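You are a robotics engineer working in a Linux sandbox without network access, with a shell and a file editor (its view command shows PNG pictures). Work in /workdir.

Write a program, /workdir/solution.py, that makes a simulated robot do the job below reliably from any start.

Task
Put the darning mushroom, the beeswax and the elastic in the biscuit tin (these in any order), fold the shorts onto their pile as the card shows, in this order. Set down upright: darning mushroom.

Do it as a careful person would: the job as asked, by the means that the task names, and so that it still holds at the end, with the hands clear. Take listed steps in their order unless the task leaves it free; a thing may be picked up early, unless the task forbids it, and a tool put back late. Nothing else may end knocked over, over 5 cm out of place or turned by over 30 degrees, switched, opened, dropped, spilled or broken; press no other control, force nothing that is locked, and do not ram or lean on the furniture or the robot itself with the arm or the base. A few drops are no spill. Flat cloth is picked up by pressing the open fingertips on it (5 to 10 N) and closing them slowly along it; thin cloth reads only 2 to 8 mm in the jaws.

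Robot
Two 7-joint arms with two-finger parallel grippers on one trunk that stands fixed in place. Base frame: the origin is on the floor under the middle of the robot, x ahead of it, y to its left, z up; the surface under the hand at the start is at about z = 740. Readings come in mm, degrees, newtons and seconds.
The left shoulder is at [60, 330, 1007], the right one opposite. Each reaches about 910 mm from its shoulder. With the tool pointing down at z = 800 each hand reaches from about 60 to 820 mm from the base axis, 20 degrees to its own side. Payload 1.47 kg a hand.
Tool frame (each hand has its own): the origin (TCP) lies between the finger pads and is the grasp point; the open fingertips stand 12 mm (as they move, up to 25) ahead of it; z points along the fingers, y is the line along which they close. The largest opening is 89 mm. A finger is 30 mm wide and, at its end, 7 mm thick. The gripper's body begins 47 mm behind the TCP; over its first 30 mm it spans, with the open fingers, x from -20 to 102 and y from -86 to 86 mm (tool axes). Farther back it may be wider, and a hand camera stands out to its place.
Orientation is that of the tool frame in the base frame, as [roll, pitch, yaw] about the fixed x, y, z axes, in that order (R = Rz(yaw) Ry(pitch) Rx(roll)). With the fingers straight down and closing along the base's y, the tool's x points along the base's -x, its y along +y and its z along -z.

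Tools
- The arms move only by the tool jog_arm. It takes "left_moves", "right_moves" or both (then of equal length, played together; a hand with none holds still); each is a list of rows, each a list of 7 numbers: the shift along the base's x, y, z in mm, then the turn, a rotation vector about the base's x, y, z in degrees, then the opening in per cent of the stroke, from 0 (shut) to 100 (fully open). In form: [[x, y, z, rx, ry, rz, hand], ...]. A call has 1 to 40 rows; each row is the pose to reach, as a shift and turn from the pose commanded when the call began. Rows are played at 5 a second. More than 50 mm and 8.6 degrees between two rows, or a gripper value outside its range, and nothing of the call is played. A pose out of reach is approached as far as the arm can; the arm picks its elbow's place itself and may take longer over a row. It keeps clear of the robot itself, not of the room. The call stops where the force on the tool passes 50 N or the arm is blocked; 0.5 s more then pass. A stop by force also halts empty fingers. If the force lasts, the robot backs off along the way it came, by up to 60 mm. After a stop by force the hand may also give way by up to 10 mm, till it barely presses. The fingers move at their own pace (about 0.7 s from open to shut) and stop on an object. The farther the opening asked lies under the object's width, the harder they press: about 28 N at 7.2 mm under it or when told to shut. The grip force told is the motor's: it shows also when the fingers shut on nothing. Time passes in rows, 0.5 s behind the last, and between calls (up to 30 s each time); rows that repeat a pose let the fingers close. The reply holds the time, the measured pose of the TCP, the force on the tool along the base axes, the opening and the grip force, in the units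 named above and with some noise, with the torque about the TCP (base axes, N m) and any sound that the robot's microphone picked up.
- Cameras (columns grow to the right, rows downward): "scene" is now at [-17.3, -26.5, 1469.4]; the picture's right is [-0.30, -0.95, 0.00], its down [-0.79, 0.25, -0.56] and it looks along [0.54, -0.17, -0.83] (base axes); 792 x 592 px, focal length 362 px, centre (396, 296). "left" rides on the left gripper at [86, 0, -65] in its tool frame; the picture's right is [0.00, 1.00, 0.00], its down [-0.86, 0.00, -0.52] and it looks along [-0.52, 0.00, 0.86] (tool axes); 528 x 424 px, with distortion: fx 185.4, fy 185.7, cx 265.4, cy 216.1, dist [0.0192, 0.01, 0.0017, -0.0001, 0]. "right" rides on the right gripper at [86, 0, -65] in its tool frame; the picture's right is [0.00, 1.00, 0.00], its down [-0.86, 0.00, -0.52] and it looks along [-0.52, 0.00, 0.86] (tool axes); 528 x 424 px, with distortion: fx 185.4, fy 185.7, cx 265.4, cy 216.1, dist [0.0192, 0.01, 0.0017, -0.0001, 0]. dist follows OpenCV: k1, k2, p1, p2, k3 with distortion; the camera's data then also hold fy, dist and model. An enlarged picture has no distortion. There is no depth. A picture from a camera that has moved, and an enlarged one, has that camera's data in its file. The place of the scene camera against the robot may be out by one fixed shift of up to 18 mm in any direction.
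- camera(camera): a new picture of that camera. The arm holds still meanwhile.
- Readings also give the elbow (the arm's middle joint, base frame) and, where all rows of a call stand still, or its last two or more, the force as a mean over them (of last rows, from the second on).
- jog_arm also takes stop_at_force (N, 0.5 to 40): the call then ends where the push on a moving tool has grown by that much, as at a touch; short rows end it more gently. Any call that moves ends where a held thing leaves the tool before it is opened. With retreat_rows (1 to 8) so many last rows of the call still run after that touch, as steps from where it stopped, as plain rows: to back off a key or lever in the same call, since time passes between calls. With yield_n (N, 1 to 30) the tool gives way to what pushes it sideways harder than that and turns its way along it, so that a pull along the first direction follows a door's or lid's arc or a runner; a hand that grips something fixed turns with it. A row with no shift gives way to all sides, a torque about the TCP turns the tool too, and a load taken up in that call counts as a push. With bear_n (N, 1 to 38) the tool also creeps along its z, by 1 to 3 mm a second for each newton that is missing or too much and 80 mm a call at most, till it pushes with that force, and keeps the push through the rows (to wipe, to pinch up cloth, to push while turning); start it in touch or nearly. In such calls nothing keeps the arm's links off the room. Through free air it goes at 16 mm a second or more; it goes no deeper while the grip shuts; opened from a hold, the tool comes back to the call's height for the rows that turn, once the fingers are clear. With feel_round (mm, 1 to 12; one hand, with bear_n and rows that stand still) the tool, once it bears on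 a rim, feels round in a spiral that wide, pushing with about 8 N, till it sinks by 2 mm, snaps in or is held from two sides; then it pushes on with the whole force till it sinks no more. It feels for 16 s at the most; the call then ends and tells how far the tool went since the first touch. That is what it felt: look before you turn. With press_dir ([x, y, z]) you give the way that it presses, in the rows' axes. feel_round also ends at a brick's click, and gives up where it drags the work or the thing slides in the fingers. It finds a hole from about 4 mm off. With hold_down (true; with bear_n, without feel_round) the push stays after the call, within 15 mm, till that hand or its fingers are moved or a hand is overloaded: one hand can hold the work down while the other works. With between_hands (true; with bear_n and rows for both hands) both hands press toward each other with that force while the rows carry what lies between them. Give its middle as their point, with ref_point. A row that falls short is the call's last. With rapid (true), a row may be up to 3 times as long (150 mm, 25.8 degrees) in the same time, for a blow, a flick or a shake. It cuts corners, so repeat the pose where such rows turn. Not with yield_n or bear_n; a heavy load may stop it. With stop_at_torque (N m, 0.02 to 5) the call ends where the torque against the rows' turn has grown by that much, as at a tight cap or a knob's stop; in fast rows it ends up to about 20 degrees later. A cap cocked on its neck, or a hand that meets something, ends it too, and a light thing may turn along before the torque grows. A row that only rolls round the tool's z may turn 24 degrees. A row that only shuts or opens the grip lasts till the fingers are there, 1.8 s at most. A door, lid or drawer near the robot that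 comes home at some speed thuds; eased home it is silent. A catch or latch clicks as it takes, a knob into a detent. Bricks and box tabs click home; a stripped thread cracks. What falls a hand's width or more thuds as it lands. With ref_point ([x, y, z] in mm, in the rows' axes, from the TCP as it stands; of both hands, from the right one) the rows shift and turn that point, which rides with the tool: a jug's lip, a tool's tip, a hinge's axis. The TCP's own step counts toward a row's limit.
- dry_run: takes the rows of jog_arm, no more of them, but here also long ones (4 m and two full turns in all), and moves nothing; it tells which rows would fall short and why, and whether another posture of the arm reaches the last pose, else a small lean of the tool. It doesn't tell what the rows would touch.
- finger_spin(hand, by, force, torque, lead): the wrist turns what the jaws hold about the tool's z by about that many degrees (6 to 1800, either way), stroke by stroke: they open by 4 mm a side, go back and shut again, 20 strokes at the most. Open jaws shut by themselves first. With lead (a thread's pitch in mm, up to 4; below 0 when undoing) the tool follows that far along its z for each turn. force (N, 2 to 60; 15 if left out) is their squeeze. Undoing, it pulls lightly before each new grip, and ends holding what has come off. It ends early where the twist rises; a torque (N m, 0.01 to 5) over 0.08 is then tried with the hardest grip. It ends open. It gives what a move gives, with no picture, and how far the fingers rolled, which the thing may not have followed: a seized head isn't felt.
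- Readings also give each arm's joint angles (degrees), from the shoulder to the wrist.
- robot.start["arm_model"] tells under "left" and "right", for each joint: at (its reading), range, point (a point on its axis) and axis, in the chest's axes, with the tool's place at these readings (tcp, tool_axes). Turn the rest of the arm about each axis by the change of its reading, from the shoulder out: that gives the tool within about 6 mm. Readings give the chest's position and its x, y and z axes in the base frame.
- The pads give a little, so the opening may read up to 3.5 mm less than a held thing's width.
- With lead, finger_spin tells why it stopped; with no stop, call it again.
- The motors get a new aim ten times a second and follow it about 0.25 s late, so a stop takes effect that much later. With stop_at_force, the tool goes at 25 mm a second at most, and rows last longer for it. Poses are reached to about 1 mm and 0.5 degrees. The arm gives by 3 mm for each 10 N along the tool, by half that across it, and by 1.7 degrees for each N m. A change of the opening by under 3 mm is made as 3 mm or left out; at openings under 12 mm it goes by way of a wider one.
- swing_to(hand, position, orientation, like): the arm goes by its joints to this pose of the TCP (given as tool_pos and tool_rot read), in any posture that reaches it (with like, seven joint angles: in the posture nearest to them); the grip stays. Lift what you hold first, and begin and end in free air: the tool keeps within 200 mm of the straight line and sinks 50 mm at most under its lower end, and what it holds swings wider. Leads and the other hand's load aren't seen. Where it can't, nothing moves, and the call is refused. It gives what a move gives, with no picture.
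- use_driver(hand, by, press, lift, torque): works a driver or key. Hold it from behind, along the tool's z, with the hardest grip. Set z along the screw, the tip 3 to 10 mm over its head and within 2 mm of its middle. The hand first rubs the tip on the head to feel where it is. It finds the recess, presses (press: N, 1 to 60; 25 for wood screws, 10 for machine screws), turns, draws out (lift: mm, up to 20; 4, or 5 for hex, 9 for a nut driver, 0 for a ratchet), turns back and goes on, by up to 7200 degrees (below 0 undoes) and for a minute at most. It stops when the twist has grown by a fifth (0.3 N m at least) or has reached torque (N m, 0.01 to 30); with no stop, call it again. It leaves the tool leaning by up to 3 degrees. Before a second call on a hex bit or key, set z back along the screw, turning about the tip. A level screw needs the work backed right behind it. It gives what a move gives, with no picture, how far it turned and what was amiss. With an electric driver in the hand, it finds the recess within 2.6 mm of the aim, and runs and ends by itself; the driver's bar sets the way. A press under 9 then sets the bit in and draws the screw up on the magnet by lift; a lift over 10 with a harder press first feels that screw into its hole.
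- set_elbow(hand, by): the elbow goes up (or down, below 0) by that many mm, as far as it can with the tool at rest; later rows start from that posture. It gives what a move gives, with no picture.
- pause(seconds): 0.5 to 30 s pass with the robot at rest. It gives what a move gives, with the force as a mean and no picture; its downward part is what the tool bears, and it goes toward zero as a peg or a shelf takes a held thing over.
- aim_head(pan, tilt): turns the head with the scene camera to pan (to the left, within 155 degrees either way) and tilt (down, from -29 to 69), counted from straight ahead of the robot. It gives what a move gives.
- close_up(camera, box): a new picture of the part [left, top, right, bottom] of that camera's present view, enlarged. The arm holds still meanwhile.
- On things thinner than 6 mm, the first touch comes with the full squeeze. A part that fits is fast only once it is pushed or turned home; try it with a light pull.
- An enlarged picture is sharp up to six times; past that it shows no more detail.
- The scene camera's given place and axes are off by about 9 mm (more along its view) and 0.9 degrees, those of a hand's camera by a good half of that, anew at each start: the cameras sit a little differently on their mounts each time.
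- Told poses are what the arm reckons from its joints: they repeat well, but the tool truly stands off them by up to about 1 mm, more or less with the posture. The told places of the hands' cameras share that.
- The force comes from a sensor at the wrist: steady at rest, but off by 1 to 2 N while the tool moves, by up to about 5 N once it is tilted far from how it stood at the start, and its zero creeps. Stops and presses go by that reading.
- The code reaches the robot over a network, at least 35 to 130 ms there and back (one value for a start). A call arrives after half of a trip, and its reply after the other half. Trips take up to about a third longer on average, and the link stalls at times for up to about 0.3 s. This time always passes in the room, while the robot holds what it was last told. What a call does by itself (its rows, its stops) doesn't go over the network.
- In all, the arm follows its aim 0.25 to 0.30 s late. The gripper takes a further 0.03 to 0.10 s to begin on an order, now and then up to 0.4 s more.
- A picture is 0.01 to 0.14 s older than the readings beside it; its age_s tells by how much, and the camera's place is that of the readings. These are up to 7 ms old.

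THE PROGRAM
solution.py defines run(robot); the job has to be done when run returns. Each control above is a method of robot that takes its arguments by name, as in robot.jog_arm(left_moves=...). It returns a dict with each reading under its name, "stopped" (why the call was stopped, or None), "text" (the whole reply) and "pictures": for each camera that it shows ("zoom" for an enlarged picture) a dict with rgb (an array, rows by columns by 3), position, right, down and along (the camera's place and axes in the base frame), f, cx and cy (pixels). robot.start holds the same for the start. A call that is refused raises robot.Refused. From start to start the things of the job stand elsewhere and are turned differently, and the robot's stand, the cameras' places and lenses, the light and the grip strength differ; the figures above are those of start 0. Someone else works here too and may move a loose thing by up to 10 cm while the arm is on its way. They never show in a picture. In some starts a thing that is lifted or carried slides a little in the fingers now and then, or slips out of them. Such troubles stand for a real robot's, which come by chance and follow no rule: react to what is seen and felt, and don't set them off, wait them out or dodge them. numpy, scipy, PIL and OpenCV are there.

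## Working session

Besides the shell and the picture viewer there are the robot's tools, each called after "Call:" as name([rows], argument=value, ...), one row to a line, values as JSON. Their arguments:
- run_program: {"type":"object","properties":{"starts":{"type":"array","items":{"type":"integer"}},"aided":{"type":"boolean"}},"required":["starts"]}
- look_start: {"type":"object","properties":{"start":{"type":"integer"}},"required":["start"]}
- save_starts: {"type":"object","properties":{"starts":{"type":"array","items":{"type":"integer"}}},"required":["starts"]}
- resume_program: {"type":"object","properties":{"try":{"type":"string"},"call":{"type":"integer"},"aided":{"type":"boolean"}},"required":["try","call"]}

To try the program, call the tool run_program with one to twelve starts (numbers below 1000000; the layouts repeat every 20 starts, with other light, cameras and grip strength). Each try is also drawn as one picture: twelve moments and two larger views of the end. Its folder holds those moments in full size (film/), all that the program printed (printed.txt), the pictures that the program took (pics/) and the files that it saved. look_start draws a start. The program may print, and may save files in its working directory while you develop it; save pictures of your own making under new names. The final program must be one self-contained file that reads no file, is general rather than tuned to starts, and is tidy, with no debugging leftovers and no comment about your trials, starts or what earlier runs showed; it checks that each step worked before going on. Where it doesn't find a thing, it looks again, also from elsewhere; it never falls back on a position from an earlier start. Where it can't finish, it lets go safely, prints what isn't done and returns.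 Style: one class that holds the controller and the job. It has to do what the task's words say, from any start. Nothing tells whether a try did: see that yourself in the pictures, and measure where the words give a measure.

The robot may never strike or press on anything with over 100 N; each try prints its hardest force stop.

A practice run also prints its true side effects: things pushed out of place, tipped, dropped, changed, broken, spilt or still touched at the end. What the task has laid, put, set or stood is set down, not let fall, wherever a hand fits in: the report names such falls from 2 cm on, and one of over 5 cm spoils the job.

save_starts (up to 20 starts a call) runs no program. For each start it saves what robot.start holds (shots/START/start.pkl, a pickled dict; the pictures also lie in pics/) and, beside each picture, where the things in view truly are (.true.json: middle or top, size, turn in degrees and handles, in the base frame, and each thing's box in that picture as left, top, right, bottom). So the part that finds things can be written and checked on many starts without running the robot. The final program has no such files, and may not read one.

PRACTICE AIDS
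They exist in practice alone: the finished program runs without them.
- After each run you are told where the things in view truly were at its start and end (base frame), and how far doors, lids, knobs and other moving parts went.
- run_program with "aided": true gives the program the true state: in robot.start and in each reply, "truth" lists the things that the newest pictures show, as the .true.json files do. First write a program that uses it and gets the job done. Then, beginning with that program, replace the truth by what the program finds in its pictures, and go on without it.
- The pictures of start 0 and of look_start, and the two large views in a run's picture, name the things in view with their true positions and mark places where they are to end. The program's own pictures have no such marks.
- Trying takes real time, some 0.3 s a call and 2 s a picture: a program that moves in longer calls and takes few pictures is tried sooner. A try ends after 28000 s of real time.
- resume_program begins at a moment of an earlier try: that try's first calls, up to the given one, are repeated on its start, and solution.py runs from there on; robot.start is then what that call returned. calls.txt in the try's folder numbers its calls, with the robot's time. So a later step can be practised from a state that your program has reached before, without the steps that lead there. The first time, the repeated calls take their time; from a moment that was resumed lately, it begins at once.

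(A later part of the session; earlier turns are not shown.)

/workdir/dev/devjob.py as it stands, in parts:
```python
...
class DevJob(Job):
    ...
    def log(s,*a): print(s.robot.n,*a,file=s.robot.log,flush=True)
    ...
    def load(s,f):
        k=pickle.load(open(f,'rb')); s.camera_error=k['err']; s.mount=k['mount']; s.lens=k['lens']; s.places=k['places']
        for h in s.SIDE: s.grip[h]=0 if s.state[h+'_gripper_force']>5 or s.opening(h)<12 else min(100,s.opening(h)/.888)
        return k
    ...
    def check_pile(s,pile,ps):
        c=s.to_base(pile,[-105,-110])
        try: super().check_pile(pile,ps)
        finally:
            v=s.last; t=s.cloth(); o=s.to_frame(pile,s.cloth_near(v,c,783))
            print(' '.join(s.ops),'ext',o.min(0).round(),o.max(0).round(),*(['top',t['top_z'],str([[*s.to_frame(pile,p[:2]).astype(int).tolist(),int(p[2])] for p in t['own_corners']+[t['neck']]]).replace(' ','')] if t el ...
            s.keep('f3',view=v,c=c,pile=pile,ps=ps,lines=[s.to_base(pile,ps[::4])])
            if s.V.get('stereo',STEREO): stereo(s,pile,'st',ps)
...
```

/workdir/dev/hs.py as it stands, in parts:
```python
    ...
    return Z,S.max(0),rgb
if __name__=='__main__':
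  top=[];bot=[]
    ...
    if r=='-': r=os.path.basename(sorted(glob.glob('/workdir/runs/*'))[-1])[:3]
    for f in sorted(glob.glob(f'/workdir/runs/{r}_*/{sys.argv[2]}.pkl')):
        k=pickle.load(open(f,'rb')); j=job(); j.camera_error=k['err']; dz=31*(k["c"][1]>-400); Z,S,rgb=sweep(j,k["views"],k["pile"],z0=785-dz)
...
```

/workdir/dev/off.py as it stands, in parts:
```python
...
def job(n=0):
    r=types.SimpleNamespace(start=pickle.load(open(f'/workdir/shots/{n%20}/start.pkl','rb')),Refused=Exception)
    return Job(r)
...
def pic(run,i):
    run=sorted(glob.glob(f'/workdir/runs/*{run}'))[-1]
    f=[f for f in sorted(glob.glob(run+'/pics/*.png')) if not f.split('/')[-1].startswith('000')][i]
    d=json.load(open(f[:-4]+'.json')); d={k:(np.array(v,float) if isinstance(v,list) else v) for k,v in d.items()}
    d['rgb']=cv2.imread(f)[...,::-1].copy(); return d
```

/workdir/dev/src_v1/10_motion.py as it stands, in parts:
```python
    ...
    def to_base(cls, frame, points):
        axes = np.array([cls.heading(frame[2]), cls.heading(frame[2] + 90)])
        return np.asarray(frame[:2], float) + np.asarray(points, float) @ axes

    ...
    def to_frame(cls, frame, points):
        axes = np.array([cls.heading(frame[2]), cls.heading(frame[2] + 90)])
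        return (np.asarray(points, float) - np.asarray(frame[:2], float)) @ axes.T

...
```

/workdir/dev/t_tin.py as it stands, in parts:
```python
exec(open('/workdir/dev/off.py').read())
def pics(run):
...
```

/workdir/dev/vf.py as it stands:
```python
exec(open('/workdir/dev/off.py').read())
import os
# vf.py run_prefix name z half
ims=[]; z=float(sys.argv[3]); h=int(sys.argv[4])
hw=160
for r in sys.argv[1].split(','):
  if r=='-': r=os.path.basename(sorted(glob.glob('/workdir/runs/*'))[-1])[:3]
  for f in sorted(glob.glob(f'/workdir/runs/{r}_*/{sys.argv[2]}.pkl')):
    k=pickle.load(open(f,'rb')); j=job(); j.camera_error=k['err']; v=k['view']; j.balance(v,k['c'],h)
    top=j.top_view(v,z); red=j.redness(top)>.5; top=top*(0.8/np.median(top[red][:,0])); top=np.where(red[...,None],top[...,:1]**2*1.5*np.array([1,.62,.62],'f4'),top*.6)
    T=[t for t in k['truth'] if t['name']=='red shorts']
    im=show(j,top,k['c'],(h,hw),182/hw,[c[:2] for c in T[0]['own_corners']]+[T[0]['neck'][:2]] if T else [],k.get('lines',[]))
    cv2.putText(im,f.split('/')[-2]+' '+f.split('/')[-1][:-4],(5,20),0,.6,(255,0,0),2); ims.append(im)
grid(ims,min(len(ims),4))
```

Call:
run_program(starts=[362,382,360,369,370,350,377,365,366,371,375,379], aided=true)

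```text
start 362: the program ran to its end; ended at 256 s after 143 calls; force stops 0; side effects: none; picture: runs/039_start362/film.png
truly, at the start (base frame, mm): darning mushroom middle [488.0, 239.0, 768.0], turned 158.0 degrees; biscuit tin top [695.0, 105.0, 744.0], turned -90.0 degrees; beeswax middle [434.0, -74.0, 750.0], turned -160.0 degrees; elastic middle [474.0, 158.0, 753.0], turned 10.0 degrees; red shorts middle [659.0, -280.0, 743.0], its own corners (two of the hem, then the upper outer ends) [[478.0, -40.0, 748.0], [478.0, -520.0, 748.0], [842.0, -428.0, 748.0], [841.0, -136.0, 752.0]], the middle of its top edge [842.0, -280.0, 742.0], 100% lying open; biscuit tin middle [695.0, 105.0, 757.0], turned -90.0 degrees
truly, at the end (base frame, mm): darning mushroom middle [668.0, 132.0, 772.0], turned -80.0 degrees; biscuit tin top [695.0, 105.0, 744.0], turned -90.0 degrees; beeswax middle [664.0, 73.0, 754.0], turned -90.0 degrees; elastic middle [731.0, 92.0, 756.0], turned 142.0 degrees; red shorts middle [707.0, -699.0, 782.0], its own corners (two of the hem, then the upper outer ends) [[732.0, -809.0, 772.0], [750.0, -829.0, 775.0], [793.0, -773.0, 775.0], [790.0, -770.0, 794.0]], the middle of its top edge [845.0, -645.0, 784.0], 31% lying open
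P5.7/5.9 2.4/5.9 2.4/5.9 P6.8 6.8 6.8 6.5 ext [-225. -221.] [-3.  1.] top 799.0 [[-76,-206,772],[-54,-221,775],[-25,-156,775],[-29,-154,794],[-4,-20,784]]
Done: the things are in the tin and the shorts lie folded on their pile.

start 382: the program ran to its end; ended at 280 s after 170 calls; force stops 0; side effects: none; picture: runs/039_start382/film.png
truly, at the start (base frame, mm): darning mushroom middle [488.0, 239.0, 768.0], turned 158.0 degrees; biscuit tin top [695.0, 105.0, 744.0], turned -90.0 degrees; beeswax middle [434.0, -74.0, 750.0], turned -160.0 degrees; elastic middle [474.0, 158.0, 753.0], turned 10.0 degrees; red shorts middle [659.0, -280.0, 743.0], its own corners (two of the hem, then the upper outer ends) [[478.0, -40.0, 748.0], [478.0, -520.0, 748.0], [842.0, -428.0, 748.0], [841.0, -136.0, 752.0]], the middle of its top edge [842.0, -280.0, 742.0], 100% lying open; biscuit tin middle [695.0, 105.0, 757.0], turned -90.0 degrees
truly, at the end (base frame, mm): darning mushroom middle [722.0, 81.0, 772.0], turned 101.0 degrees; biscuit tin top [695.0, 105.0, 744.0], turned -90.0 degrees; beeswax middle [718.0, 144.0, 754.0], turned -90.0 degrees; elastic middle [658.0, 117.0, 756.0], turned -27.0 degrees; red shorts middle [720.0, -698.0, 784.0], its own corners (two of the hem, then the upper outer ends) [[760.0, -760.0, 772.0], [778.0, -781.0, 772.0], [801.0, -782.0, 776.0], [800.0, -767.0, 806.0]], the middle of its top edge [852.0, -649.0, 781.0], 27% lying open
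39 miss elastic; P6.5/7.8 2.5/7.8 2.5/7.1 P11.2 6.8 6.5 6.5 ext [-216. -215.] [3. 0.] top 806.0 [[-59,-151,772],[-37,-167,772],[-14,-163,776],[-19,-149,806],[4,-22,781]]
Done: the things are in the tin and the shorts lie folded on their pile.

start 360: the program ran to its end; ended at 248 s after 143 calls; force stops 0; side effects: none; picture: runs/039_start360/film.png
truly, at the start (base frame, mm): darning mushroom middle [369.0, 120.0, 768.0], turned 37.0 degrees; biscuit tin top [595.0, 55.0, 744.0], turned -90.0 degrees; beeswax middle [430.0, -31.0, 750.0], turned 159.0 degrees; elastic middle [362.0, 13.0, 753.0], turned 163.0 degrees; red shorts middle [559.0, -330.0, 743.0], its own corners (two of the hem, then the upper outer ends) [[378.0, -90.0, 748.0], [378.0, -570.0, 748.0], [742.0, -478.0, 748.0], [741.0, -186.0, 752.0]], the middle of its top edge [742.0, -330.0, 742.0], 100% lying open; biscuit tin middle [595.0, 55.0, 757.0], turned -90.0 degrees
truly, at the end (base frame, mm): darning mushroom middle [590.0, 79.0, 772.0], turned 1.0 degrees; biscuit tin top [595.0, 55.0, 744.0], turned -90.0 degrees; beeswax middle [562.0, 24.0, 754.0], turned -91.0 degrees; elastic middle [635.0, 42.0, 756.0], turned 139.0 degrees; red shorts middle [610.0, -709.0, 783.0], its own corners (two of the hem, then the upper outer ends) [[656.0, -785.0, 772.0], [670.0, -831.0, 766.0], [708.0, -767.0, 774.0], [696.0, -769.0, 792.0]], the middle of its top edge [729.0, -627.0, 783.0], 31% lying open; folded red shorts middle [607.0, -729.0, 763.0], turned -99.0 degrees; folded red shorts middle [593.0, -729.0, 747.0], turned -101.0 degrees
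P8.4/7.2 2.5/3.2 2.5/3.2 P12.0 12.0 9.1 9.1 ext [-209. -217.] [-0.  6.] top 801.0 [[-48,-163,772],[-27,-206,766],[0,-137,774],[-11,-141,792],[0,3,783]]
Done: the things are in the tin and the shorts lie folded on their pile.

start 369: the program ran to its end; ended at 258 s after 143 calls; force stops 0; side effects: none; picture: runs/039_start369/film.png
truly, at the start (base frame, mm): darning mushroom middle [548.0, 212.0, 768.0], turned 148.0 degrees; biscuit tin top [695.0, 155.0, 744.0], turned -90.0 degrees; beeswax middle [496.0, 59.0, 750.0], turned -169.0 degrees; elastic middle [500.0, 123.0, 753.0], turned -38.0 degrees; red shorts middle [659.0, -230.0, 743.0], its own corners (two of the hem, then the upper outer ends) [[478.0, 10.0, 748.0], [478.0, -470.0, 748.0], [842.0, -378.0, 748.0], [841.0, -85.0, 752.0]], the middle of its top edge [842.0, -230.0, 742.0], 100% lying open; biscuit tin middle [695.0, 155.0, 757.0], turned -90.0 degrees
truly, at the end (base frame, mm): darning mushroom middle [661.0, 178.0, 772.0], turned -88.0 degrees; biscuit tin top [695.0, 155.0, 744.0], turned -90.0 degrees; beeswax middle [669.0, 126.0, 754.0], turned -180.0 degrees; elastic middle [730.0, 142.0, 756.0], turned 98.0 degrees; red shorts middle [679.0, -626.0, 782.0], its own corners (two of the hem, then the upper outer ends) [[746.0, -710.0, 772.0], [755.0, -740.0, 785.0], [796.0, -662.0, 775.0], [780.0, -653.0, 800.0]], the middle of its top edge [787.0, -523.0, 784.0], 31% lying open; folded red shorts middle [684.0, -640.0, 763.0], turned -86.0 degrees
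P2.9/7.6 2.5/7.2 2.5/7.2 P9.7 7.6 7.2 7.2 ext [-208. -219.] [ 7. -1.] top 801.0 [[-49,-189,772],[-43,-219,785],[4,-145,775],[-10,-135,800],[7,-6,784]]
Done: the things are in the tin and the shorts lie folded on their pile.

start 370: the program ran to its end; ended at 243 s after 144 calls; force stops 0; side effects: none; picture: runs/039_start370/film.png
truly, at the start (base frame, mm): darning mushroom middle [455.0, 72.0, 768.0], turned 166.0 degrees; biscuit tin top [645.0, 55.0, 744.0], turned -90.0 degrees; beeswax middle [415.0, 178.0, 750.0], turned -81.0 degrees; elastic middle [482.0, -42.0, 753.0], turned -82.0 degrees; red shorts middle [609.0, -330.0, 743.0], its own corners (two of the hem, then the upper outer ends) [[428.0, -90.0, 748.0], [428.0, -570.0, 748.0], [792.0, -478.0, 748.0], [791.0, -186.0, 752.0]], the middle of its top edge [792.0, -330.0, 742.0], 100% lying open; biscuit tin middle [645.0, 55.0, 757.0], turned -90.0 degrees
truly, at the end (base frame, mm): darning mushroom middle [623.0, 79.0, 772.0], turned 130.0 degrees; biscuit tin top [645.0, 55.0, 744.0], turned -90.0 degrees; beeswax middle [614.0, 18.0, 754.0], turned -90.0 degrees; elastic middle [687.0, 41.0, 756.0], turned -131.0 degrees; red shorts middle [607.0, -703.0, 782.0], its own corners (two of the hem, then the upper outer ends) [[679.0, -802.0, 772.0], [691.0, -819.0, 771.0], [712.0, -736.0, 774.0], [708.0, -744.0, 788.0]], the middle of its top edge [709.0, -600.0, 783.0], 31% lying open; folded red shorts middle [624.0, -723.0, 763.0], turned -88.0 degrees; folded red shorts middle [610.0, -737.0, 747.0], turned -91.0 degrees
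P7.2/5.6 2.4/2.8 2.4/2.8 P8.8 8.4 8.0 7.6 ext [-224. -226.] [-4.  5.] top 799.0 [[-58,-200,772],[-46,-218,771],[-22,-136,774],[-26,-143,788],[-20,0,783]]
Done: the things are in the tin and the shorts lie folded on their pile.

start 350: the program ran to its end; ended at 248 s after 144 calls; force stops 0; side effects: none; picture: runs/039_start350/film.png
truly, at the start (base frame, mm): darning mushroom middle [455.0, 72.0, 768.0], turned 166.0 degrees; biscuit tin top [645.0, 55.0, 744.0], turned -90.0 degrees; beeswax middle [415.0, 178.0, 750.0], turned -81.0 degrees; elastic middle [482.0, -42.0, 753.0], turned -82.0 degrees; red shorts middle [609.0, -330.0, 743.0], its own corners (two of the hem, then the upper outer ends) [[428.0, -90.0, 748.0], [428.0, -570.0, 748.0], [792.0, -478.0, 748.0], [791.0, -186.0, 752.0]], the middle of its top edge [792.0, -330.0, 742.0], 100% lying open; biscuit tin middle [645.0, 55.0, 757.0], turned -90.0 degrees
truly, at the end (base frame, mm): darning mushroom middle [622.0, 78.0, 772.0], turned 135.0 degrees; biscuit tin top [645.0, 55.0, 744.0], turned -90.0 degrees; beeswax middle [613.0, 20.0, 754.0], turned -90.0 degrees; elastic middle [685.0, 42.0, 756.0], turned -131.0 degrees; red shorts middle [657.0, -677.0, 779.0], its own corners (two of the hem, then the upper outer ends) [[693.0, -792.0, 772.0], [682.0, -549.0, 741.0], [788.0, -605.0, 741.0], [708.0, -749.0, 791.0]], the middle of its top edge [722.0, -716.0, 799.0], 34% lying open; folded red shorts middle [624.0, -723.0, 763.0], turned -88.0 degrees; folded red shorts middle [610.0, -737.0, 747.0], turned -91.0 degrees
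P1.9/4.8 1.9/3.1 1.9/3.1 P10.8 10.1 10.1 9.6 ext [-215. -222.] [47. 47.] top 805.0 [[-43,-191,772],[-44,52,741],[59,-8,741],[-26,-148,791],[-11,-116,799]]
Not done: folding the shorts onto their pile (they stick out over the pile by 47 mm).

start 377: the program ran to its end; ended at 249 s after 144 calls; force stops 0; side effects: none; picture: runs/039_start377/film.png
truly, at the start (base frame, mm): darning mushroom middle [491.0, 324.0, 768.0], turned 0.0 degrees; biscuit tin top [545.0, 155.0, 744.0], turned -90.0 degrees; beeswax middle [368.0, 285.0, 750.0], turned 178.0 degrees; elastic middle [356.0, 171.0, 753.0], turned 140.0 degrees; red shorts middle [509.0, -230.0, 743.0], its own corners (two of the hem, then the upper outer ends) [[328.0, 10.0, 748.0], [328.0, -470.0, 748.0], [692.0, -378.0, 748.0], [691.0, -85.0, 752.0]], the middle of its top edge [692.0, -230.0, 742.0], 100% lying open; biscuit tin middle [545.0, 155.0, 757.0], turned -90.0 degrees
truly, at the end (base frame, mm): darning mushroom middle [571.0, 133.0, 772.0], turned -69.0 degrees; biscuit tin top [545.0, 155.0, 744.0], turned -90.0 degrees; beeswax middle [577.0, 192.0, 754.0], turned 90.0 degrees; elastic middle [508.0, 168.0, 756.0], turned 99.0 degrees; red shorts middle [477.0, -638.0, 781.0], its own corners (two of the hem, then the upper outer ends) [[575.0, -719.0, 772.0], [590.0, -698.0, 775.0], [596.0, -638.0, 775.0], [595.0, -632.0, 787.0]], the middle of its top edge [540.0, -502.0, 776.0], 32% lying open; folded red shorts middle [491.0, -645.0, 763.0], turned -61.0 degrees; folded red shorts middle [471.0, -646.0, 747.0], turned -63.0 degrees
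P6.8/7.2 2.4/3.6 2.4/3.6 P10.8 10.4 10.0 9.2 ext [-213. -227.] [6. 1.] top 799.0 [[-71,-220,772],[-47,-209,775],[-12,-161,775],[-9,-155,787],[8,-15,776]]
Done: the things are in the tin and the shorts lie folded on their pile.

start 365: the program ran to its end; ended at 258 s after 143 calls; force stops 0; side effects: none; picture: runs/039_start365/film.png
truly, at the start (base frame, mm): darning mushroom middle [507.0, 343.0, 768.0], turned -57.0 degrees; biscuit tin top [695.0, 205.0, 744.0], turned -90.0 degrees; beeswax middle [524.0, 81.0, 750.0], turned 165.0 degrees; elastic middle [502.0, 194.0, 753.0], turned 90.0 degrees; red shorts middle [659.0, -180.0, 743.0], its own corners (two of the hem, then the upper outer ends) [[478.0, 60.0, 747.0], [478.0, -420.0, 748.0], [842.0, -328.0, 748.0], [841.0, -35.0, 751.0]], the middle of its top edge [842.0, -180.0, 742.0], 100% lying open; biscuit tin middle [695.0, 205.0, 757.0], turned -90.0 degrees
truly, at the end (base frame, mm): darning mushroom middle [665.0, 231.0, 772.0], turned 52.0 degrees; biscuit tin top [695.0, 205.0, 744.0], turned -90.0 degrees; beeswax middle [669.0, 176.0, 754.0], turned 180.0 degrees; elastic middle [731.0, 193.0, 756.0], turned -143.0 degrees; red shorts middle [687.0, -556.0, 782.0], its own corners (two of the hem, then the upper outer ends) [[730.0, -626.0, 772.0], [749.0, -667.0, 770.0], [800.0, -606.0, 773.0], [789.0, -600.0, 799.0]], the middle of its top edge [807.0, -468.0, 786.0], 31% lying open; folded red shorts middle [685.0, -580.0, 763.0], turned -97.0 degrees
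P6.4/3.6 2.4/3.2 2.4/3.2 P7.2 7.2 6.4 6.4 ext [-208. -215.] [7. 8.] top 799.0 [[-54,-155,772],[-30,-194,770],[13,-128,773],[1,-123,799],[5,9,786]]
Done: the things are in the tin and the shorts lie folded on their pile.

start 366: the program ran to its end; ended at 266 s after 143 calls; force stops 0; side effects: none; picture: runs/039_start366/film.png
truly, at the start (base frame, mm): darning mushroom middle [517.0, 390.0, 768.0], turned -48.0 degrees; biscuit tin top [645.0, 255.0, 744.0], turned -90.0 degrees; beeswax middle [467.0, 310.0, 750.0], turned 94.0 degrees; elastic middle [464.0, 183.0, 753.0], turned -50.0 degrees; red shorts middle [609.0, -130.0, 743.0], its own corners (two of the hem, then the upper outer ends) [[428.0, 110.0, 748.0], [428.0, -370.0, 748.0], [792.0, -278.0, 748.0], [791.0, 14.0, 752.0]], the middle of its top edge [792.0, -130.0, 742.0], 100% lying open; biscuit tin middle [645.0, 255.0, 757.0], turned -90.0 degrees
truly, at the end (base frame, mm): darning mushroom middle [618.0, 283.0, 772.0], turned 54.0 degrees; biscuit tin top [645.0, 255.0, 744.0], turned -90.0 degrees; beeswax middle [612.0, 225.0, 754.0], turned 90.0 degrees; elastic middle [683.0, 242.0, 756.0], turned 80.0 degrees; red shorts middle [660.0, -525.0, 781.0], its own corners (two of the hem, then the upper outer ends) [[663.0, -642.0, 772.0], [685.0, -658.0, 766.0], [737.0, -607.0, 775.0], [737.0, -600.0, 794.0]], the middle of its top edge [801.0, -480.0, 781.0], 32% lying open; folded red shorts middle [662.0, -549.0, 763.0], turned -114.0 degrees; folded red shorts middle [655.0, -536.0, 747.0], turned -117.0 degrees
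P6.6/5.9 2.4/5.6 2.4/5.2 P7.7 7.3 7.3 6.6 ext [-215. -216.] [-3.  8.] top 799.0 [[-66,-200,772],[-39,-205,766],[-12,-138,775],[-15,-131,794],[-5,3,781]]
Done: the things are in the tin and the shorts lie folded on their pile.

start 371: the program ran to its end; ended at 261 s after 145 calls; force stops 0; side effects: none; picture: runs/039_start371/film.png
truly, at the start (base frame, mm): darning mushroom middle [469.0, 200.0, 768.0], turned -100.0 degrees; biscuit tin top [645.0, 205.0, 744.0], turned -90.0 degrees; beeswax middle [440.0, 110.0, 750.0], turned -64.0 degrees; elastic middle [427.0, 289.0, 753.0], turned 96.0 degrees; red shorts middle [609.0, -180.0, 743.0], its own corners (two of the hem, then the upper outer ends) [[428.0, 60.0, 748.0], [428.0, -420.0, 748.0], [792.0, -328.0, 748.0], [791.0, -35.0, 752.0]], the middle of its top edge [792.0, -180.0, 742.0], 100% lying open; biscuit tin middle [645.0, 205.0, 757.0], turned -90.0 degrees
truly, at the end (base frame, mm): darning mushroom middle [666.0, 181.0, 772.0], turned 28.0 degrees; biscuit tin top [645.0, 205.0, 744.0], turned -90.0 degrees; beeswax middle [676.0, 239.0, 754.0], turned -89.0 degrees; elastic middle [608.0, 217.0, 756.0], turned -147.0 degrees; red shorts middle [640.0, -576.0, 781.0], its own corners (two of the hem, then the upper outer ends) [[714.0, -636.0, 772.0], [724.0, -683.0, 767.0], [757.0, -604.0, 774.0], [746.0, -595.0, 798.0]], the middle of its top edge [732.0, -460.0, 779.0], 31% lying open; folded red shorts middle [650.0, -589.0, 763.0], turned -79.0 degrees; folded red shorts middle [639.0, -598.0, 747.0], turned -82.0 degrees
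P7.8/6.7 2.2/3.0 2.2/3.0 P8.1 7.8 7.0 7.0 ext [-212. -219.] [-0. -3.] top 800.0 [[-52,-175,772],[-52,-223,767],[-3,-152,774],[-12,-141,798],[1,-6,779]]
Done: the things are in the tin and the shorts lie folded on their pile.

start 375: the program ran to its end; ended at 250 s after 143 calls; force stops 0; side effects: none; picture: runs/039_start375/film.png
truly, at the start (base frame, mm): darning mushroom middle [434.0, 315.0, 768.0], turned 157.0 degrees; biscuit tin top [645.0, 255.0, 744.0], turned -90.0 degrees; beeswax middle [482.0, 150.0, 750.0], turned 31.0 degrees; elastic middle [411.0, 188.0, 753.0], turned 30.0 degrees; red shorts middle [609.0, -130.0, 743.0], its own corners (two of the hem, then the upper outer ends) [[428.0, 110.0, 748.0], [428.0, -370.0, 748.0], [792.0, -278.0, 748.0], [791.0, 14.0, 752.0]], the middle of its top edge [792.0, -130.0, 742.0], 100% lying open; biscuit tin middle [645.0, 255.0, 757.0], turned -90.0 degrees
truly, at the end (base frame, mm): darning mushroom middle [654.0, 232.0, 772.0], turned -91.0 degrees; biscuit tin top [645.0, 255.0, 744.0], turned -90.0 degrees; beeswax middle [677.0, 288.0, 754.0], turned 90.0 degrees; elastic middle [606.0, 268.0, 756.0], turned 163.0 degrees; red shorts middle [553.0, -524.0, 780.0], its own corners (two of the hem, then the upper outer ends) [[644.0, -615.0, 772.0], [654.0, -620.0, 781.0], [669.0, -535.0, 775.0], [663.0, -530.0, 798.0]], the middle of its top edge [634.0, -397.0, 781.0], 31% lying open; folded red shorts middle [567.0, -531.0, 763.0], turned -68.0 degrees; folded red shorts middle [551.0, -536.0, 747.0], turned -71.0 degrees
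P4.8/5.4 2.4/5.1 2.4/5.1 P8.2 6.8 6.8 6.5 ext [-215. -228.] [5. 0.] top 803.0 [[-64,-221,772],[-56,-229,781],[-11,-156,775],[-14,-149,798],[8,-15,781]]
Done: the things are in the tin and the shorts lie folded on their pile.

start 379: the program ran to its end; ended at 246 s after 143 calls; force stops 0; side effects: none; picture: runs/039_start379/film.png
truly, at the start (base frame, mm): darning mushroom middle [497.0, 266.0, 768.0], turned -176.0 degrees; biscuit tin top [645.0, 255.0, 744.0], turned -90.0 degrees; beeswax middle [542.0, 137.0, 750.0], turned -46.0 degrees; elastic middle [414.0, 146.0, 753.0], turned 134.0 degrees; red shorts middle [609.0, -130.0, 743.0], its own corners (two of the hem, then the upper outer ends) [[428.0, 110.0, 748.0], [428.0, -370.0, 748.0], [792.0, -278.0, 748.0], [791.0, 14.0, 752.0]], the middle of its top edge [792.0, -130.0, 742.0], 100% lying open; biscuit tin middle [645.0, 255.0, 757.0], turned -90.0 degrees
truly, at the end (base frame, mm): darning mushroom middle [640.0, 279.0, 772.0], turned -57.0 degrees; biscuit tin top [645.0, 255.0, 744.0], turned -90.0 degrees; beeswax middle [616.0, 224.0, 754.0], turned -90.0 degrees; elastic middle [687.0, 242.0, 756.0], turned -118.0 degrees; red shorts middle [595.0, -532.0, 780.0], its own corners (two of the hem, then the upper outer ends) [[691.0, -626.0, 772.0], [701.0, -616.0, 778.0], [711.0, -543.0, 773.0], [705.0, -542.0, 798.0]], the middle of its top edge [672.0, -408.0, 783.0], 31% lying open; folded red shorts middle [614.0, -535.0, 763.0], turned -65.0 degrees; folded red shorts middle [596.0, -538.0, 747.0], turned -68.0 degrees
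P6.3/5.2 2.2/4.8 2.2/4.8 P8.1 7.0 7.0 6.7 ext [-229. -240.] [-0.  3.] top 804.0 [[-74,-232,772],[-61,-227,778],[-22,-165,773],[-27,-162,798],[0,-26,783]]
Done: the things are in the tin and the shorts lie folded on their pile.
```

```bash
cd /workdir && python3 dev/vf.py 039 f3 785 160; cp view/o.png view/s0.png; python3 dev/vf.py 039 f1 752 200
```

```text
(no output)
```

View /workdir/view/s0.png

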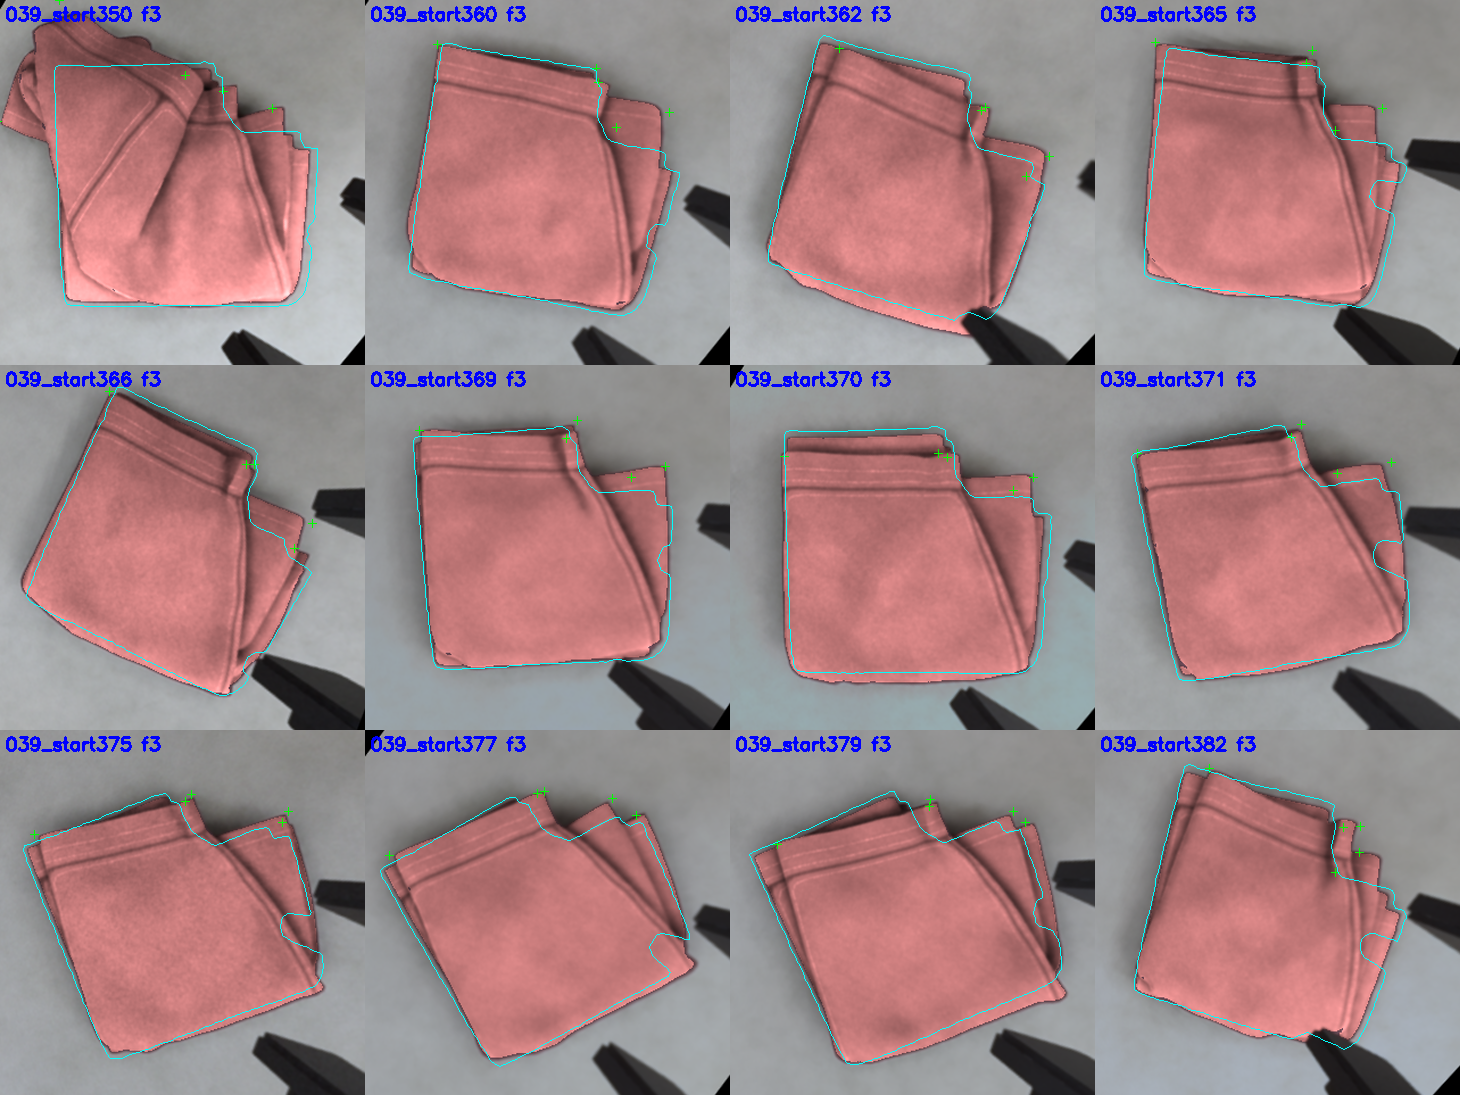

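View /workdir/view/o.png

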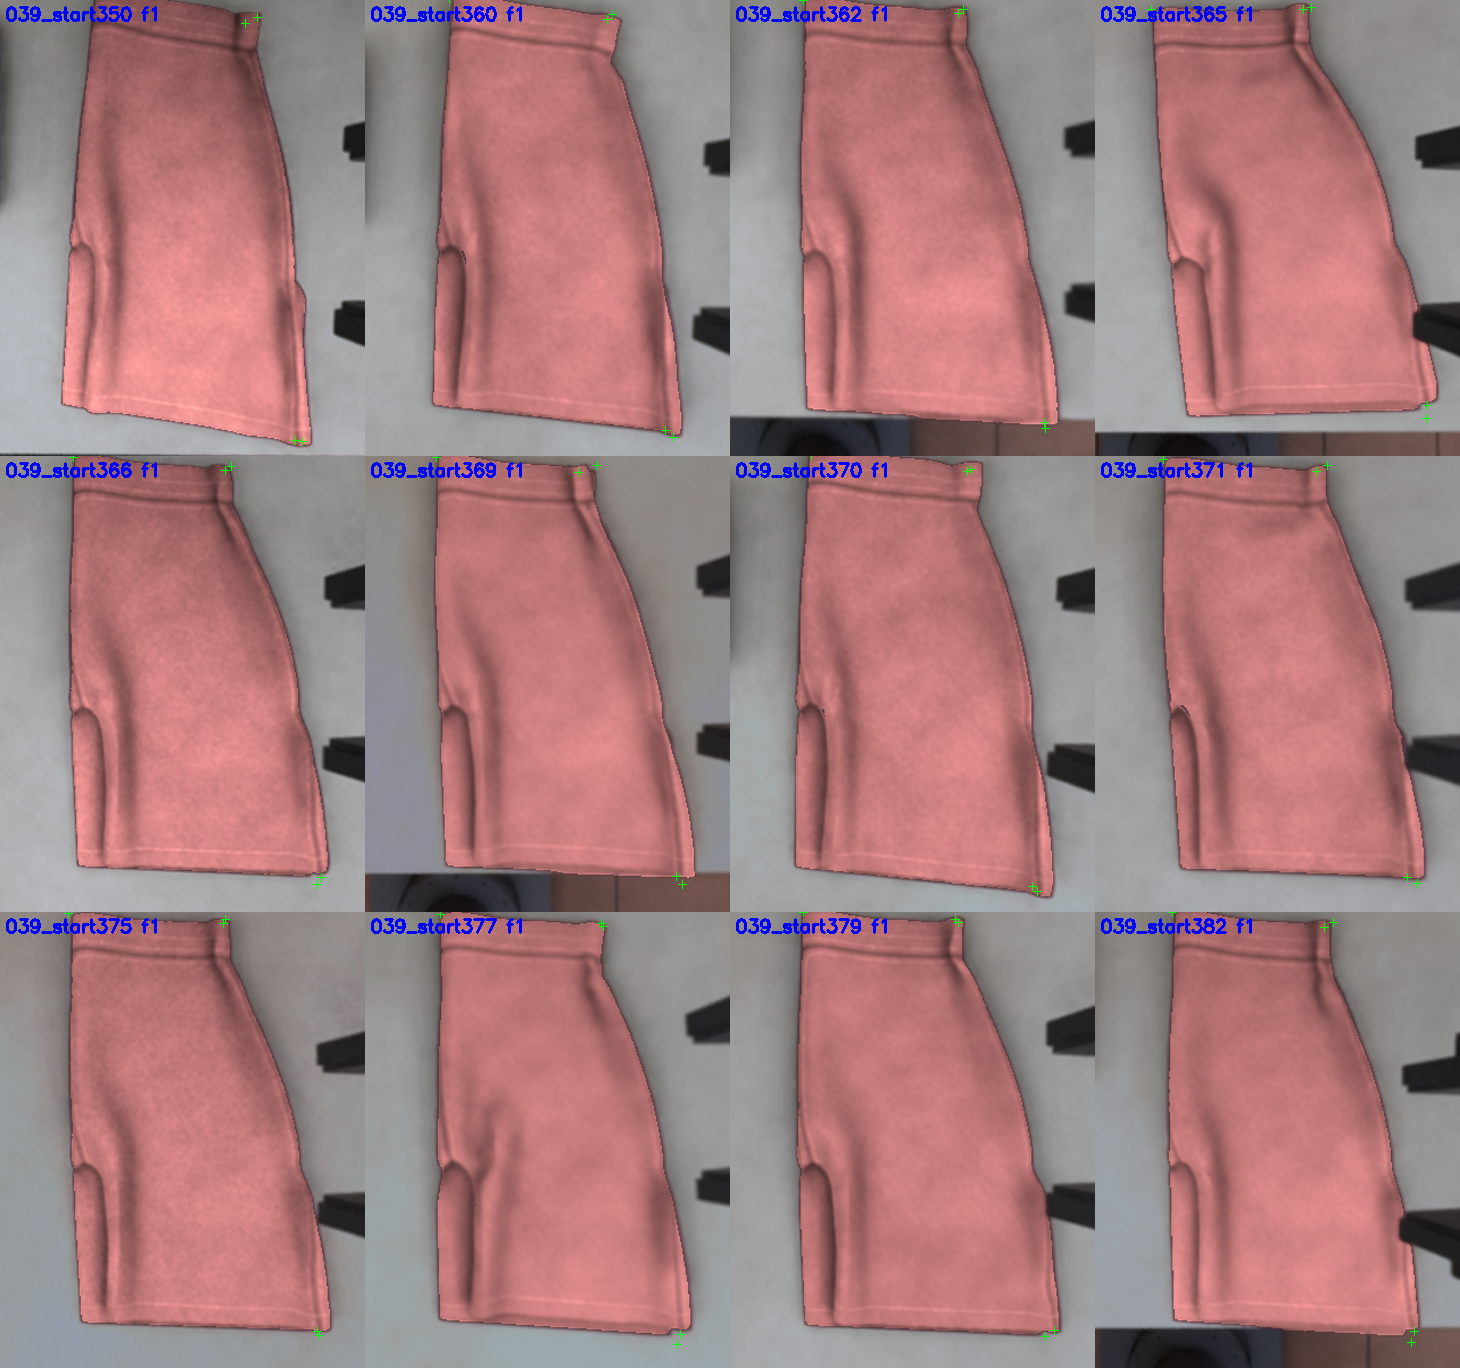

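```bash
cd /workdir && cat > dev/tab.py <<'EOF'
exec(open('/workdir/dev/off.py').read())
import os,re
j=job()
for r in sys.argv[1].split(','):
  if r=='-': r=os.path.basename(sorted(glob.glob('/workdir/runs/*'))[-1])[:3]
  for d in sorted(glob.glob(f'/workdir/runs/{r}_*')):
    if not os.path.exists(d+'/f3.pkl'): continue
    k3=pickle.load(open(d+'/f3.pkl','rb')); pile=k3['pile']
    L=[eval(l.split(' ',2)[2]) for l in open(d+'/log.txt') if ' cloth ' in l]
    def f(t,fr,z=True): return str([[*j.to_frame(fr,p[:2]).astype(int).tolist()]+[int(p[2])]*z for p in t['own_corners']+[t['neck']]]).replace(' ','') if t else None
    print(d[-3:],pile.round())
    if os.path.exists(d+'/f1.pkl'):
        k=pickle.load(open(d+'/f1.pkl','rb')); print('   f1  ',f([t for t in k['truth'] if t['name']=='red shorts'][0],k['corner'],False))
    print('   hang',f(L[-2],pile)); print('   laid',f(L[-1],pile)); print('   end ',f([t for t in k3['truth'] if t['name']=='red shorts'][0],pile))
EOF
python3 dev/tab.py 039; grep -B1 " cloth " runs/039_start350/log.txt | tail -9 | cut -c1-330
```

```text
350 [ 728. -599.    2.]
   f1   [[-363,-229],[-363,-235],[-1,-137],[-8,-127],[-3,5]]
   hang [[14,-193,809],[-43,53,741],[102,-34,741],[60,-149,820],[139,-140,830]]
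   laid [[-37,-180,772],[-44,52,741],[52,-6,741],[-29,-145,798],[-12,-114,807]]
   end  [[-43,-191,772],[-44,52,741],[59,-8,741],[-26,-148,791],[-11,-116,799]]
360 [ 729. -631.   -9.]
   f1   [[-359,-220],[-364,-228],[0,-136],[-5,-133],[0,7]]
   hang [[2,-149,817],[24,-167,797],[122,-172,810],[147,-180,843],[100,-54,809]]
   laid [[-48,-163,772],[-26,-205,767],[-1,-138,776],[-20,-135,805],[-4,-2,792]]
   end  [[-48,-163,772],[-27,-206,766],[0,-137,774],[-11,-141,792],[0,3,783]]
362 [ 854. -626.  -14.]
   f1   [[-354,-230],[-359,-231],[2,-133],[-1,-128],[0,8]]
   hang [[-41,-198,816],[-25,-213,808],[56,-177,820],[78,-177,840],[46,-54,815]]
   laid [[-74,-196,772],[-54,-220,777],[-27,-156,778],[-31,-152,798],[-5,-22,787]]
   end  [[-76,-206,772],[-54,-221,775],[-25,-156,775],[-29,-154,794],[-4,-20,784]]
365 [ 800. -477.   -6.]
   f1   [[-355,-221],[-366,-220],[0,-138],[-1,-131],[5,2]]
   hang [[6,-153,821],[32,-172,805],[119,-167,794],[152,-164,832],[101,-51,802]]
   laid [[-53,-154,772],[-32,-190,770],[12,-127,776],[-3,-114,806],[4,3,794]]
   end  [[-54,-155,772],[-30,-194,770],[13,-128,773],[1,-123,799],[5,9,786]]
366 [ 805. -486.  -24.]
   f1   [[-358,-226],[-364,-223],[0,-136],[-3,-131],[3,2]]
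   hang [[-7,-182,821],[3,-195,813],[97,-177,813],[120,-178,830],[94,-52,809]]
   laid [[-64,-196,772],[-41,-205,767],[-16,-137,777],[-19,-128,798],[-7,-1,787]]
   end  [[-66,-200,772],[-39,-205,766],[-12,-138,775],[-15,-131,794],[-5,3,781]]
369 [ 779. -517.    5.]
   f1   [[-355,-223],[-361,-229],[1,-136],[-4,-119],[1,5]]
   hang [[-27,-178,817],[0,-201,806],[73,-183,795],[102,-173,826],[87,-53,805]]
   laid [[-46,-187,772],[-40,-217,786],[3,-144,776],[-11,-132,802],[6,-9,790]]
   end  [[-49,-189,772],[-43,-219,785],[4,-145,775],[-10,-135,800],[7,-6,784]]
370 [ 729. -599.    2.]
   f1   [[-361,-230],[-364,-235],[-2,-136],[-5,-132],[-5,4]]
   hang [[-11,-153,810],[11,-175,799],[107,-180,820],[122,-190,841],[79,-60,814]]
   laid [[-55,-198,772],[-45,-216,772],[-23,-135,775],[-29,-142,793],[-20,-2,784]]
   end  [[-58,-200,772],[-46,-218,771],[-22,-136,774],[-26,-143,788],[-20,0,783]]
371 [ 729. -454.   12.]
   f1   [[-355,-224],[-359,-233],[3,-139],[-1,-129],[2,4]]
   hang [[-7,-144,819],[13,-186,805],[103,-190,805],[128,-169,831],[126,-66,809]]
   laid [[-49,-172,772],[-46,-220,773],[-5,-152,776],[-18,-134,806],[0,-15,791]]
   end  [[-52,-175,772],[-52,-223,767],[-3,-152,774],[-12,-141,798],[1,-6,779]]
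375 [ 621. -386.   22.]
   f1   [[-357,-222],[-361,-223],[2,-132],[-1,-131],[4,5]]
   hang [[35,-224,829],[71,-217,815],[79,-187,809],[104,-174,820],[98,-64,799]]
   laid [[-63,-220,772],[-55,-228,782],[-12,-154,778],[-17,-146,801],[6,-18,787]]
   end  [[-64,-221,772],[-56,-229,781],[-11,-156,775],[-14,-149,798],[8,-15,781]]
377 [ 525. -493.   30.]
   f1   [[-355,-225],[-364,-223],[0,-137],[1,-134],[0,6]]
   hang [[30,-214,832],[49,-199,811],[57,-196,807],[87,-194,813],[99,-63,798]]
   laid [[-69,-219,772],[-47,-208,776],[-12,-160,776],[-12,-152,789],[6,-17,781]]
   end  [[-71,-220,772],[-47,-209,775],[-12,-161,775],[-9,-155,787],[8,-15,776]]
379 [ 662. -383.   25.]
   f1   [[-357,-230],[-363,-222],[1,-134],[-1,-136],[3,0]]
   hang [[44,-224,826],[76,-213,817],[81,-194,813],[109,-174,823],[113,-71,807]]
   laid [[-74,-232,772],[-61,-226,778],[-22,-165,775],[-29,-155,803],[-2,-33,792]]
   end  [[-74,-232,772],[-61,-227,778],[-22,-165,773],[-27,-162,798],[0,-26,783]]
382 [ 853. -626.  -13.]
   f1   [[-351,-229],[-361,-227],[2,-135],[-2,-127],[3,5]]
   hang [[-46,-150,812],[-11,-158,803],[55,-178,813],[80,-149,839],[48,-62,811]]
   laid [[-59,-151,772],[-37,-166,772],[-16,-163,778],[-24,-140,810],[2,-27,790]]
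   end  [[-59,-151,772],[-37,-167,772],[-14,-163,776],[-19,-149,806],[4,-22,781]]
84 jog_arm 139.1 {} l [402.4, -236.3, 777.5] F[-0.6, 0.7, -1.1] o1.9 g28.2 [24, 48, 35, 97, -17, 24, -118] e[271, 199, 1169] r [719.2, -218.3, 779.4] F[-0.4, 0.2, 0.8] o3.1 g27.6 [-19, 55, 34, 78, -10, 49, -171] e[319, -390, 1138] 
84 cloth {'name': 'red shorts', 'centre': [566.0, -175.0, 747.0], 'corners': [[760.0, -99.0, 753.0], [397.0, -69.0, 743.0], [367.0, -279.0, 746.0], [740.0, -240.0, 744.0]], 'top_z': 771.0, 'own_corners': [[376.0, -239.0, 762.0], [367.0, -279.0, 746.0], [740.0, -240.0, 744.0], [737.0, -210.0, 757.0]], 'lies_open': 0.51, 'neck': [
--
104 jog_arm 171.9 {} r [552.2, -165.6, 995.7] F[0.3, 0.3, -1.9] o10.1 g23.9 [15, 8, 3, 101, 0, 70, -62] e[152, -302, 1289] 
104 cloth {'name': 'red shorts', 'centre': [557.0, -168.0, 886.0], 'corners': [[625.0, -114.0, 804.0], [550.0, -79.0, 962.0], [477.0, -186.0, 839.0], [582.0, -268.0, 942.0]], 'top_z': 994.0, 'own_corners': [[515.0, -228.0, 799.0], [543.0, -230.0, 775.0], [556.0, -210.0, 784.0], [584.0, -192.0, 806.0]], 'lies_open': 0.12, 'neck':
105 jog_arm 177.5 {} r [764.8, -730.8, 1005.4] F[-0.2, 0.9, -0.8] o10.1 g23.7 [-33, 52, -2, 46, 32, 50, -141] e[278, -478, 1142] 
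105 cloth {'name': 'red shorts', 'centre': [779.0, -696.0, 865.0], 'corners': [[873.0, -734.0, 830.0], [738.0, -561.0, 741.0], [683.0, -548.0, 754.0], [775.0, -823.0, 915.0]], 'top_z': 1005.0, 'own_corners': [[751.0, -792.0, 809.0], [683.0, -548.0, 741.0], [832.0, -630.0, 741.0], [795.0, -746.0, 820.0]], 'lies_open': 0.24, 'neck
107 jog_arm 187.3 {} r [522.3, -693.0, 807.4] F[0.9, 0.3, 0.1] o9.6 g22.9 [-93, 41, 54, 124, 28, 3, -175] e[88, -548, 1208] 
107 cloth {'name': 'red shorts', 'centre': [655.0, -676.0, 784.0], 'corners': [[699.0, -793.0, 773.0], [761.0, -577.0, 762.0], [550.0, -630.0, 785.0], [540.0, -810.0, 784.0]], 'top_z': 814.0, 'own_corners': [[698.0, -781.0, 772.0], [682.0, -549.0, 741.0], [781.0, -604.0, 741.0], [705.0, -746.0, 798.0]], 'lies_open': 0.33, 'neck'
```

```bash
cd /workdir && cat > dev/tab.py <<'EOF'
exec(open('/workdir/dev/off.py').read())
import os,re
j=job()
PILES={0:(607,-729,-9),1:(602,-535,5),2:(727,-715,-14),3:(521,-597,-8),4:(577,-605,1),5:(685,-580,-7),6:(662,-549,-24),7:(655,-581,3),8:(473,-659,5),9:(684,-640,4),10:(624,-723,2),11:(650,-589,11),12:(508,-667,-2),13:(606,-533,-24),14:(548,-638,-2),15:(567,-531,22),16:(640,-630,18),17:(491,-645,29),18:(581,-676,10),19:(614,-535,25)}
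def truepile(n):
    p=np.array(PILES[n%20],float); return np.array([*j.to_base(p,[106,115]),p[2]])
def pts(t,fr): return np.array([[*j.to_frame(fr,p[:2]),p[2]] for p in t['own_corners']+[t['neck']]])
def S(a): return str(np.round(a).astype(int).tolist()).replace(' ','')
def shorts(k): return [t for t in k['truth'] if t['name']=='red shorts'][0]
if __name__=='__main__':
 for r in sys.argv[1].split(','):
  if r=='-': r=os.path.basename(sorted(glob.glob('/workdir/runs/*'))[-1])[:3]
  for d in sorted(glob.glob(f'/workdir/runs/{r}_*')):
    if not os.path.exists(d+'/f3.pkl'): continue
    n=int(d.split('start')[1]); k3=pickle.load(open(d+'/f3.pkl','rb')); pile=k3['pile']; tp=truepile(n)
    lines=open(d+'/log.txt').read().split('\n')
    idx=[i for i,l in enumerate(lines) if ' cloth ' in l]
    L=[eval(lines[i].split(' ',2)[2]) for i in idx]; H=[np.array(eval(re.search(r' r (\[.*?\])',lines[i-1]).group(1))) for i in idx]
    k=pickle.load(open(d+'/f1.pkl','rb')); c=k['corner']
    a=pts(L[-3],np.array([*H[-3][:2],c[2]])); a[:,2]-=H[-3][2]-23
    print(n,'pile err',S([*j.to_frame(tp,pile[:2]),pile[2]-tp[2]]),'f1neck',S(pts(shorts(k),c)[4,:2]),'lift',S(a),'end',S(pts(shorts(k3),tp)[[0,1,4],:2]))
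EOF
python3 dev/tab.py 039; python3 dev/hs.py 039 st | cut -c1-80
```

```text
350 pile err [3,5,0] f1neck [-4,5] lift [[-27,-68,-174],[1,-65,-198],[11,-43,-189],[36,-21,-167],[53,76,-175]] end [[-39,-186],[-42,57],[-8,-111]]
360 pile err [-1,1,0] f1neck [0,7] lift [[-50,-75,-156],[-25,-81,-174],[17,-48,-185],[54,-40,-160],[62,73,-175]] end [[-49,-163],[-28,-206],[-1,5]]
362 pile err [-4,2,0] f1neck [0,8] lift [[-21,-81,-161],[4,-78,-178],[-4,-42,-177],[26,-33,-170],[38,74,-179]] end [[-78,-205],[-56,-220],[-8,-19]]
365 pile err [-4,2,1] f1neck [6,2] lift [[-57,-69,-152],[-35,-83,-172],[37,-40,-197],[72,-30,-168],[48,85,-187]] end [[-56,-155],[-32,-194],[1,11]]
366 pile err [-2,1,0] f1neck [3,3] lift [[-52,-88,-151],[-24,-93,-169],[4,-43,-176],[31,-40,-167],[26,82,-179]] end [[-67,-200],[-41,-205],[-7,5]]
369 pile err [-3,1,1] f1neck [2,6] lift [[-21,-80,-160],[6,-70,-180],[9,-44,-195],[36,-29,-176],[59,77,-182]] end [[-49,-189],[-42,-220],[5,-5]]
370 pile err [4,5,0] f1neck [-6,5] lift [[-41,-92,-159],[-7,-81,-179],[-15,-48,-175],[20,-43,-169],[28,79,-174]] end [[-54,-196],[-42,-213],[-17,5]]
371 pile err [-2,3,1] f1neck [3,5] lift [[-70,-54,-155],[-32,-76,-176],[30,-53,-184],[51,-28,-164],[61,64,-180]] end [[-52,-173],[-51,-221],[-1,-4]]
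375 pile err [-2,-1,0] f1neck [4,5] lift [[-27,-91,-156],[7,-81,-172],[10,-56,-177],[36,-50,-167],[39,65,-188]] end [[-66,-222],[-59,-230],[6,-16]]
377 pile err [-2,1,1] f1neck [1,6] lift [[-43,-87,-150],[-22,-71,-172],[-5,-62,-180],[25,-63,-174],[47,67,-186]] end [[-68,-220],[-45,-209],[6,-14]]
379 pile err [1,2,0] f1neck [4,0] lift [[-15,-99,-156],[10,-82,-169],[5,-61,-175],[33,-42,-169],[40,63,-183]] end [[-75,-230],[-61,-225],[0,-24]]
382 pile err [-6,2,1] f1neck [3,6] lift [[-62,-83,-153],[-36,-90,-171],[24,-46,-185],[55,-20,-166],[56,64,-182]] end [[-63,-151],[-41,-167],[-1,-21]]
start350 st pct10,50,90,99 [786. 798. 808. 820.] q 0.34
start360 st pct10,50,90,99 [786. 792. 800. 822.] q 0.31
start362 st pct10,50,90,99 [784. 792. 804. 822.] q 0.34
start365 st pct10,50,90,99 [782. 788. 792. 822.] q 0.44
start366 st pct10,50,90,99 [782. 788. 798. 822.] q 0.3
start369 st pct10,50,90,99 [782. 788. 794. 818.] q 0.39
start370 st pct10,50,90,99 [794. 800. 808. 820.] q 0.34
start371 st pct10,50,90,99 [782. 790. 800. 822.] q 0.33
start375 st pct10,50,90,99 [780. 786. 808. 822.] q 0.23
start377 st pct10,50,90,99 [780. 784. 790. 818.] q 0.41
start379 st pct10,50,90,99 [782. 788. 796. 822.] q 0.37
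start382 st pct10,50,90,99 [784. 790. 800. 822.] q 0.39
```

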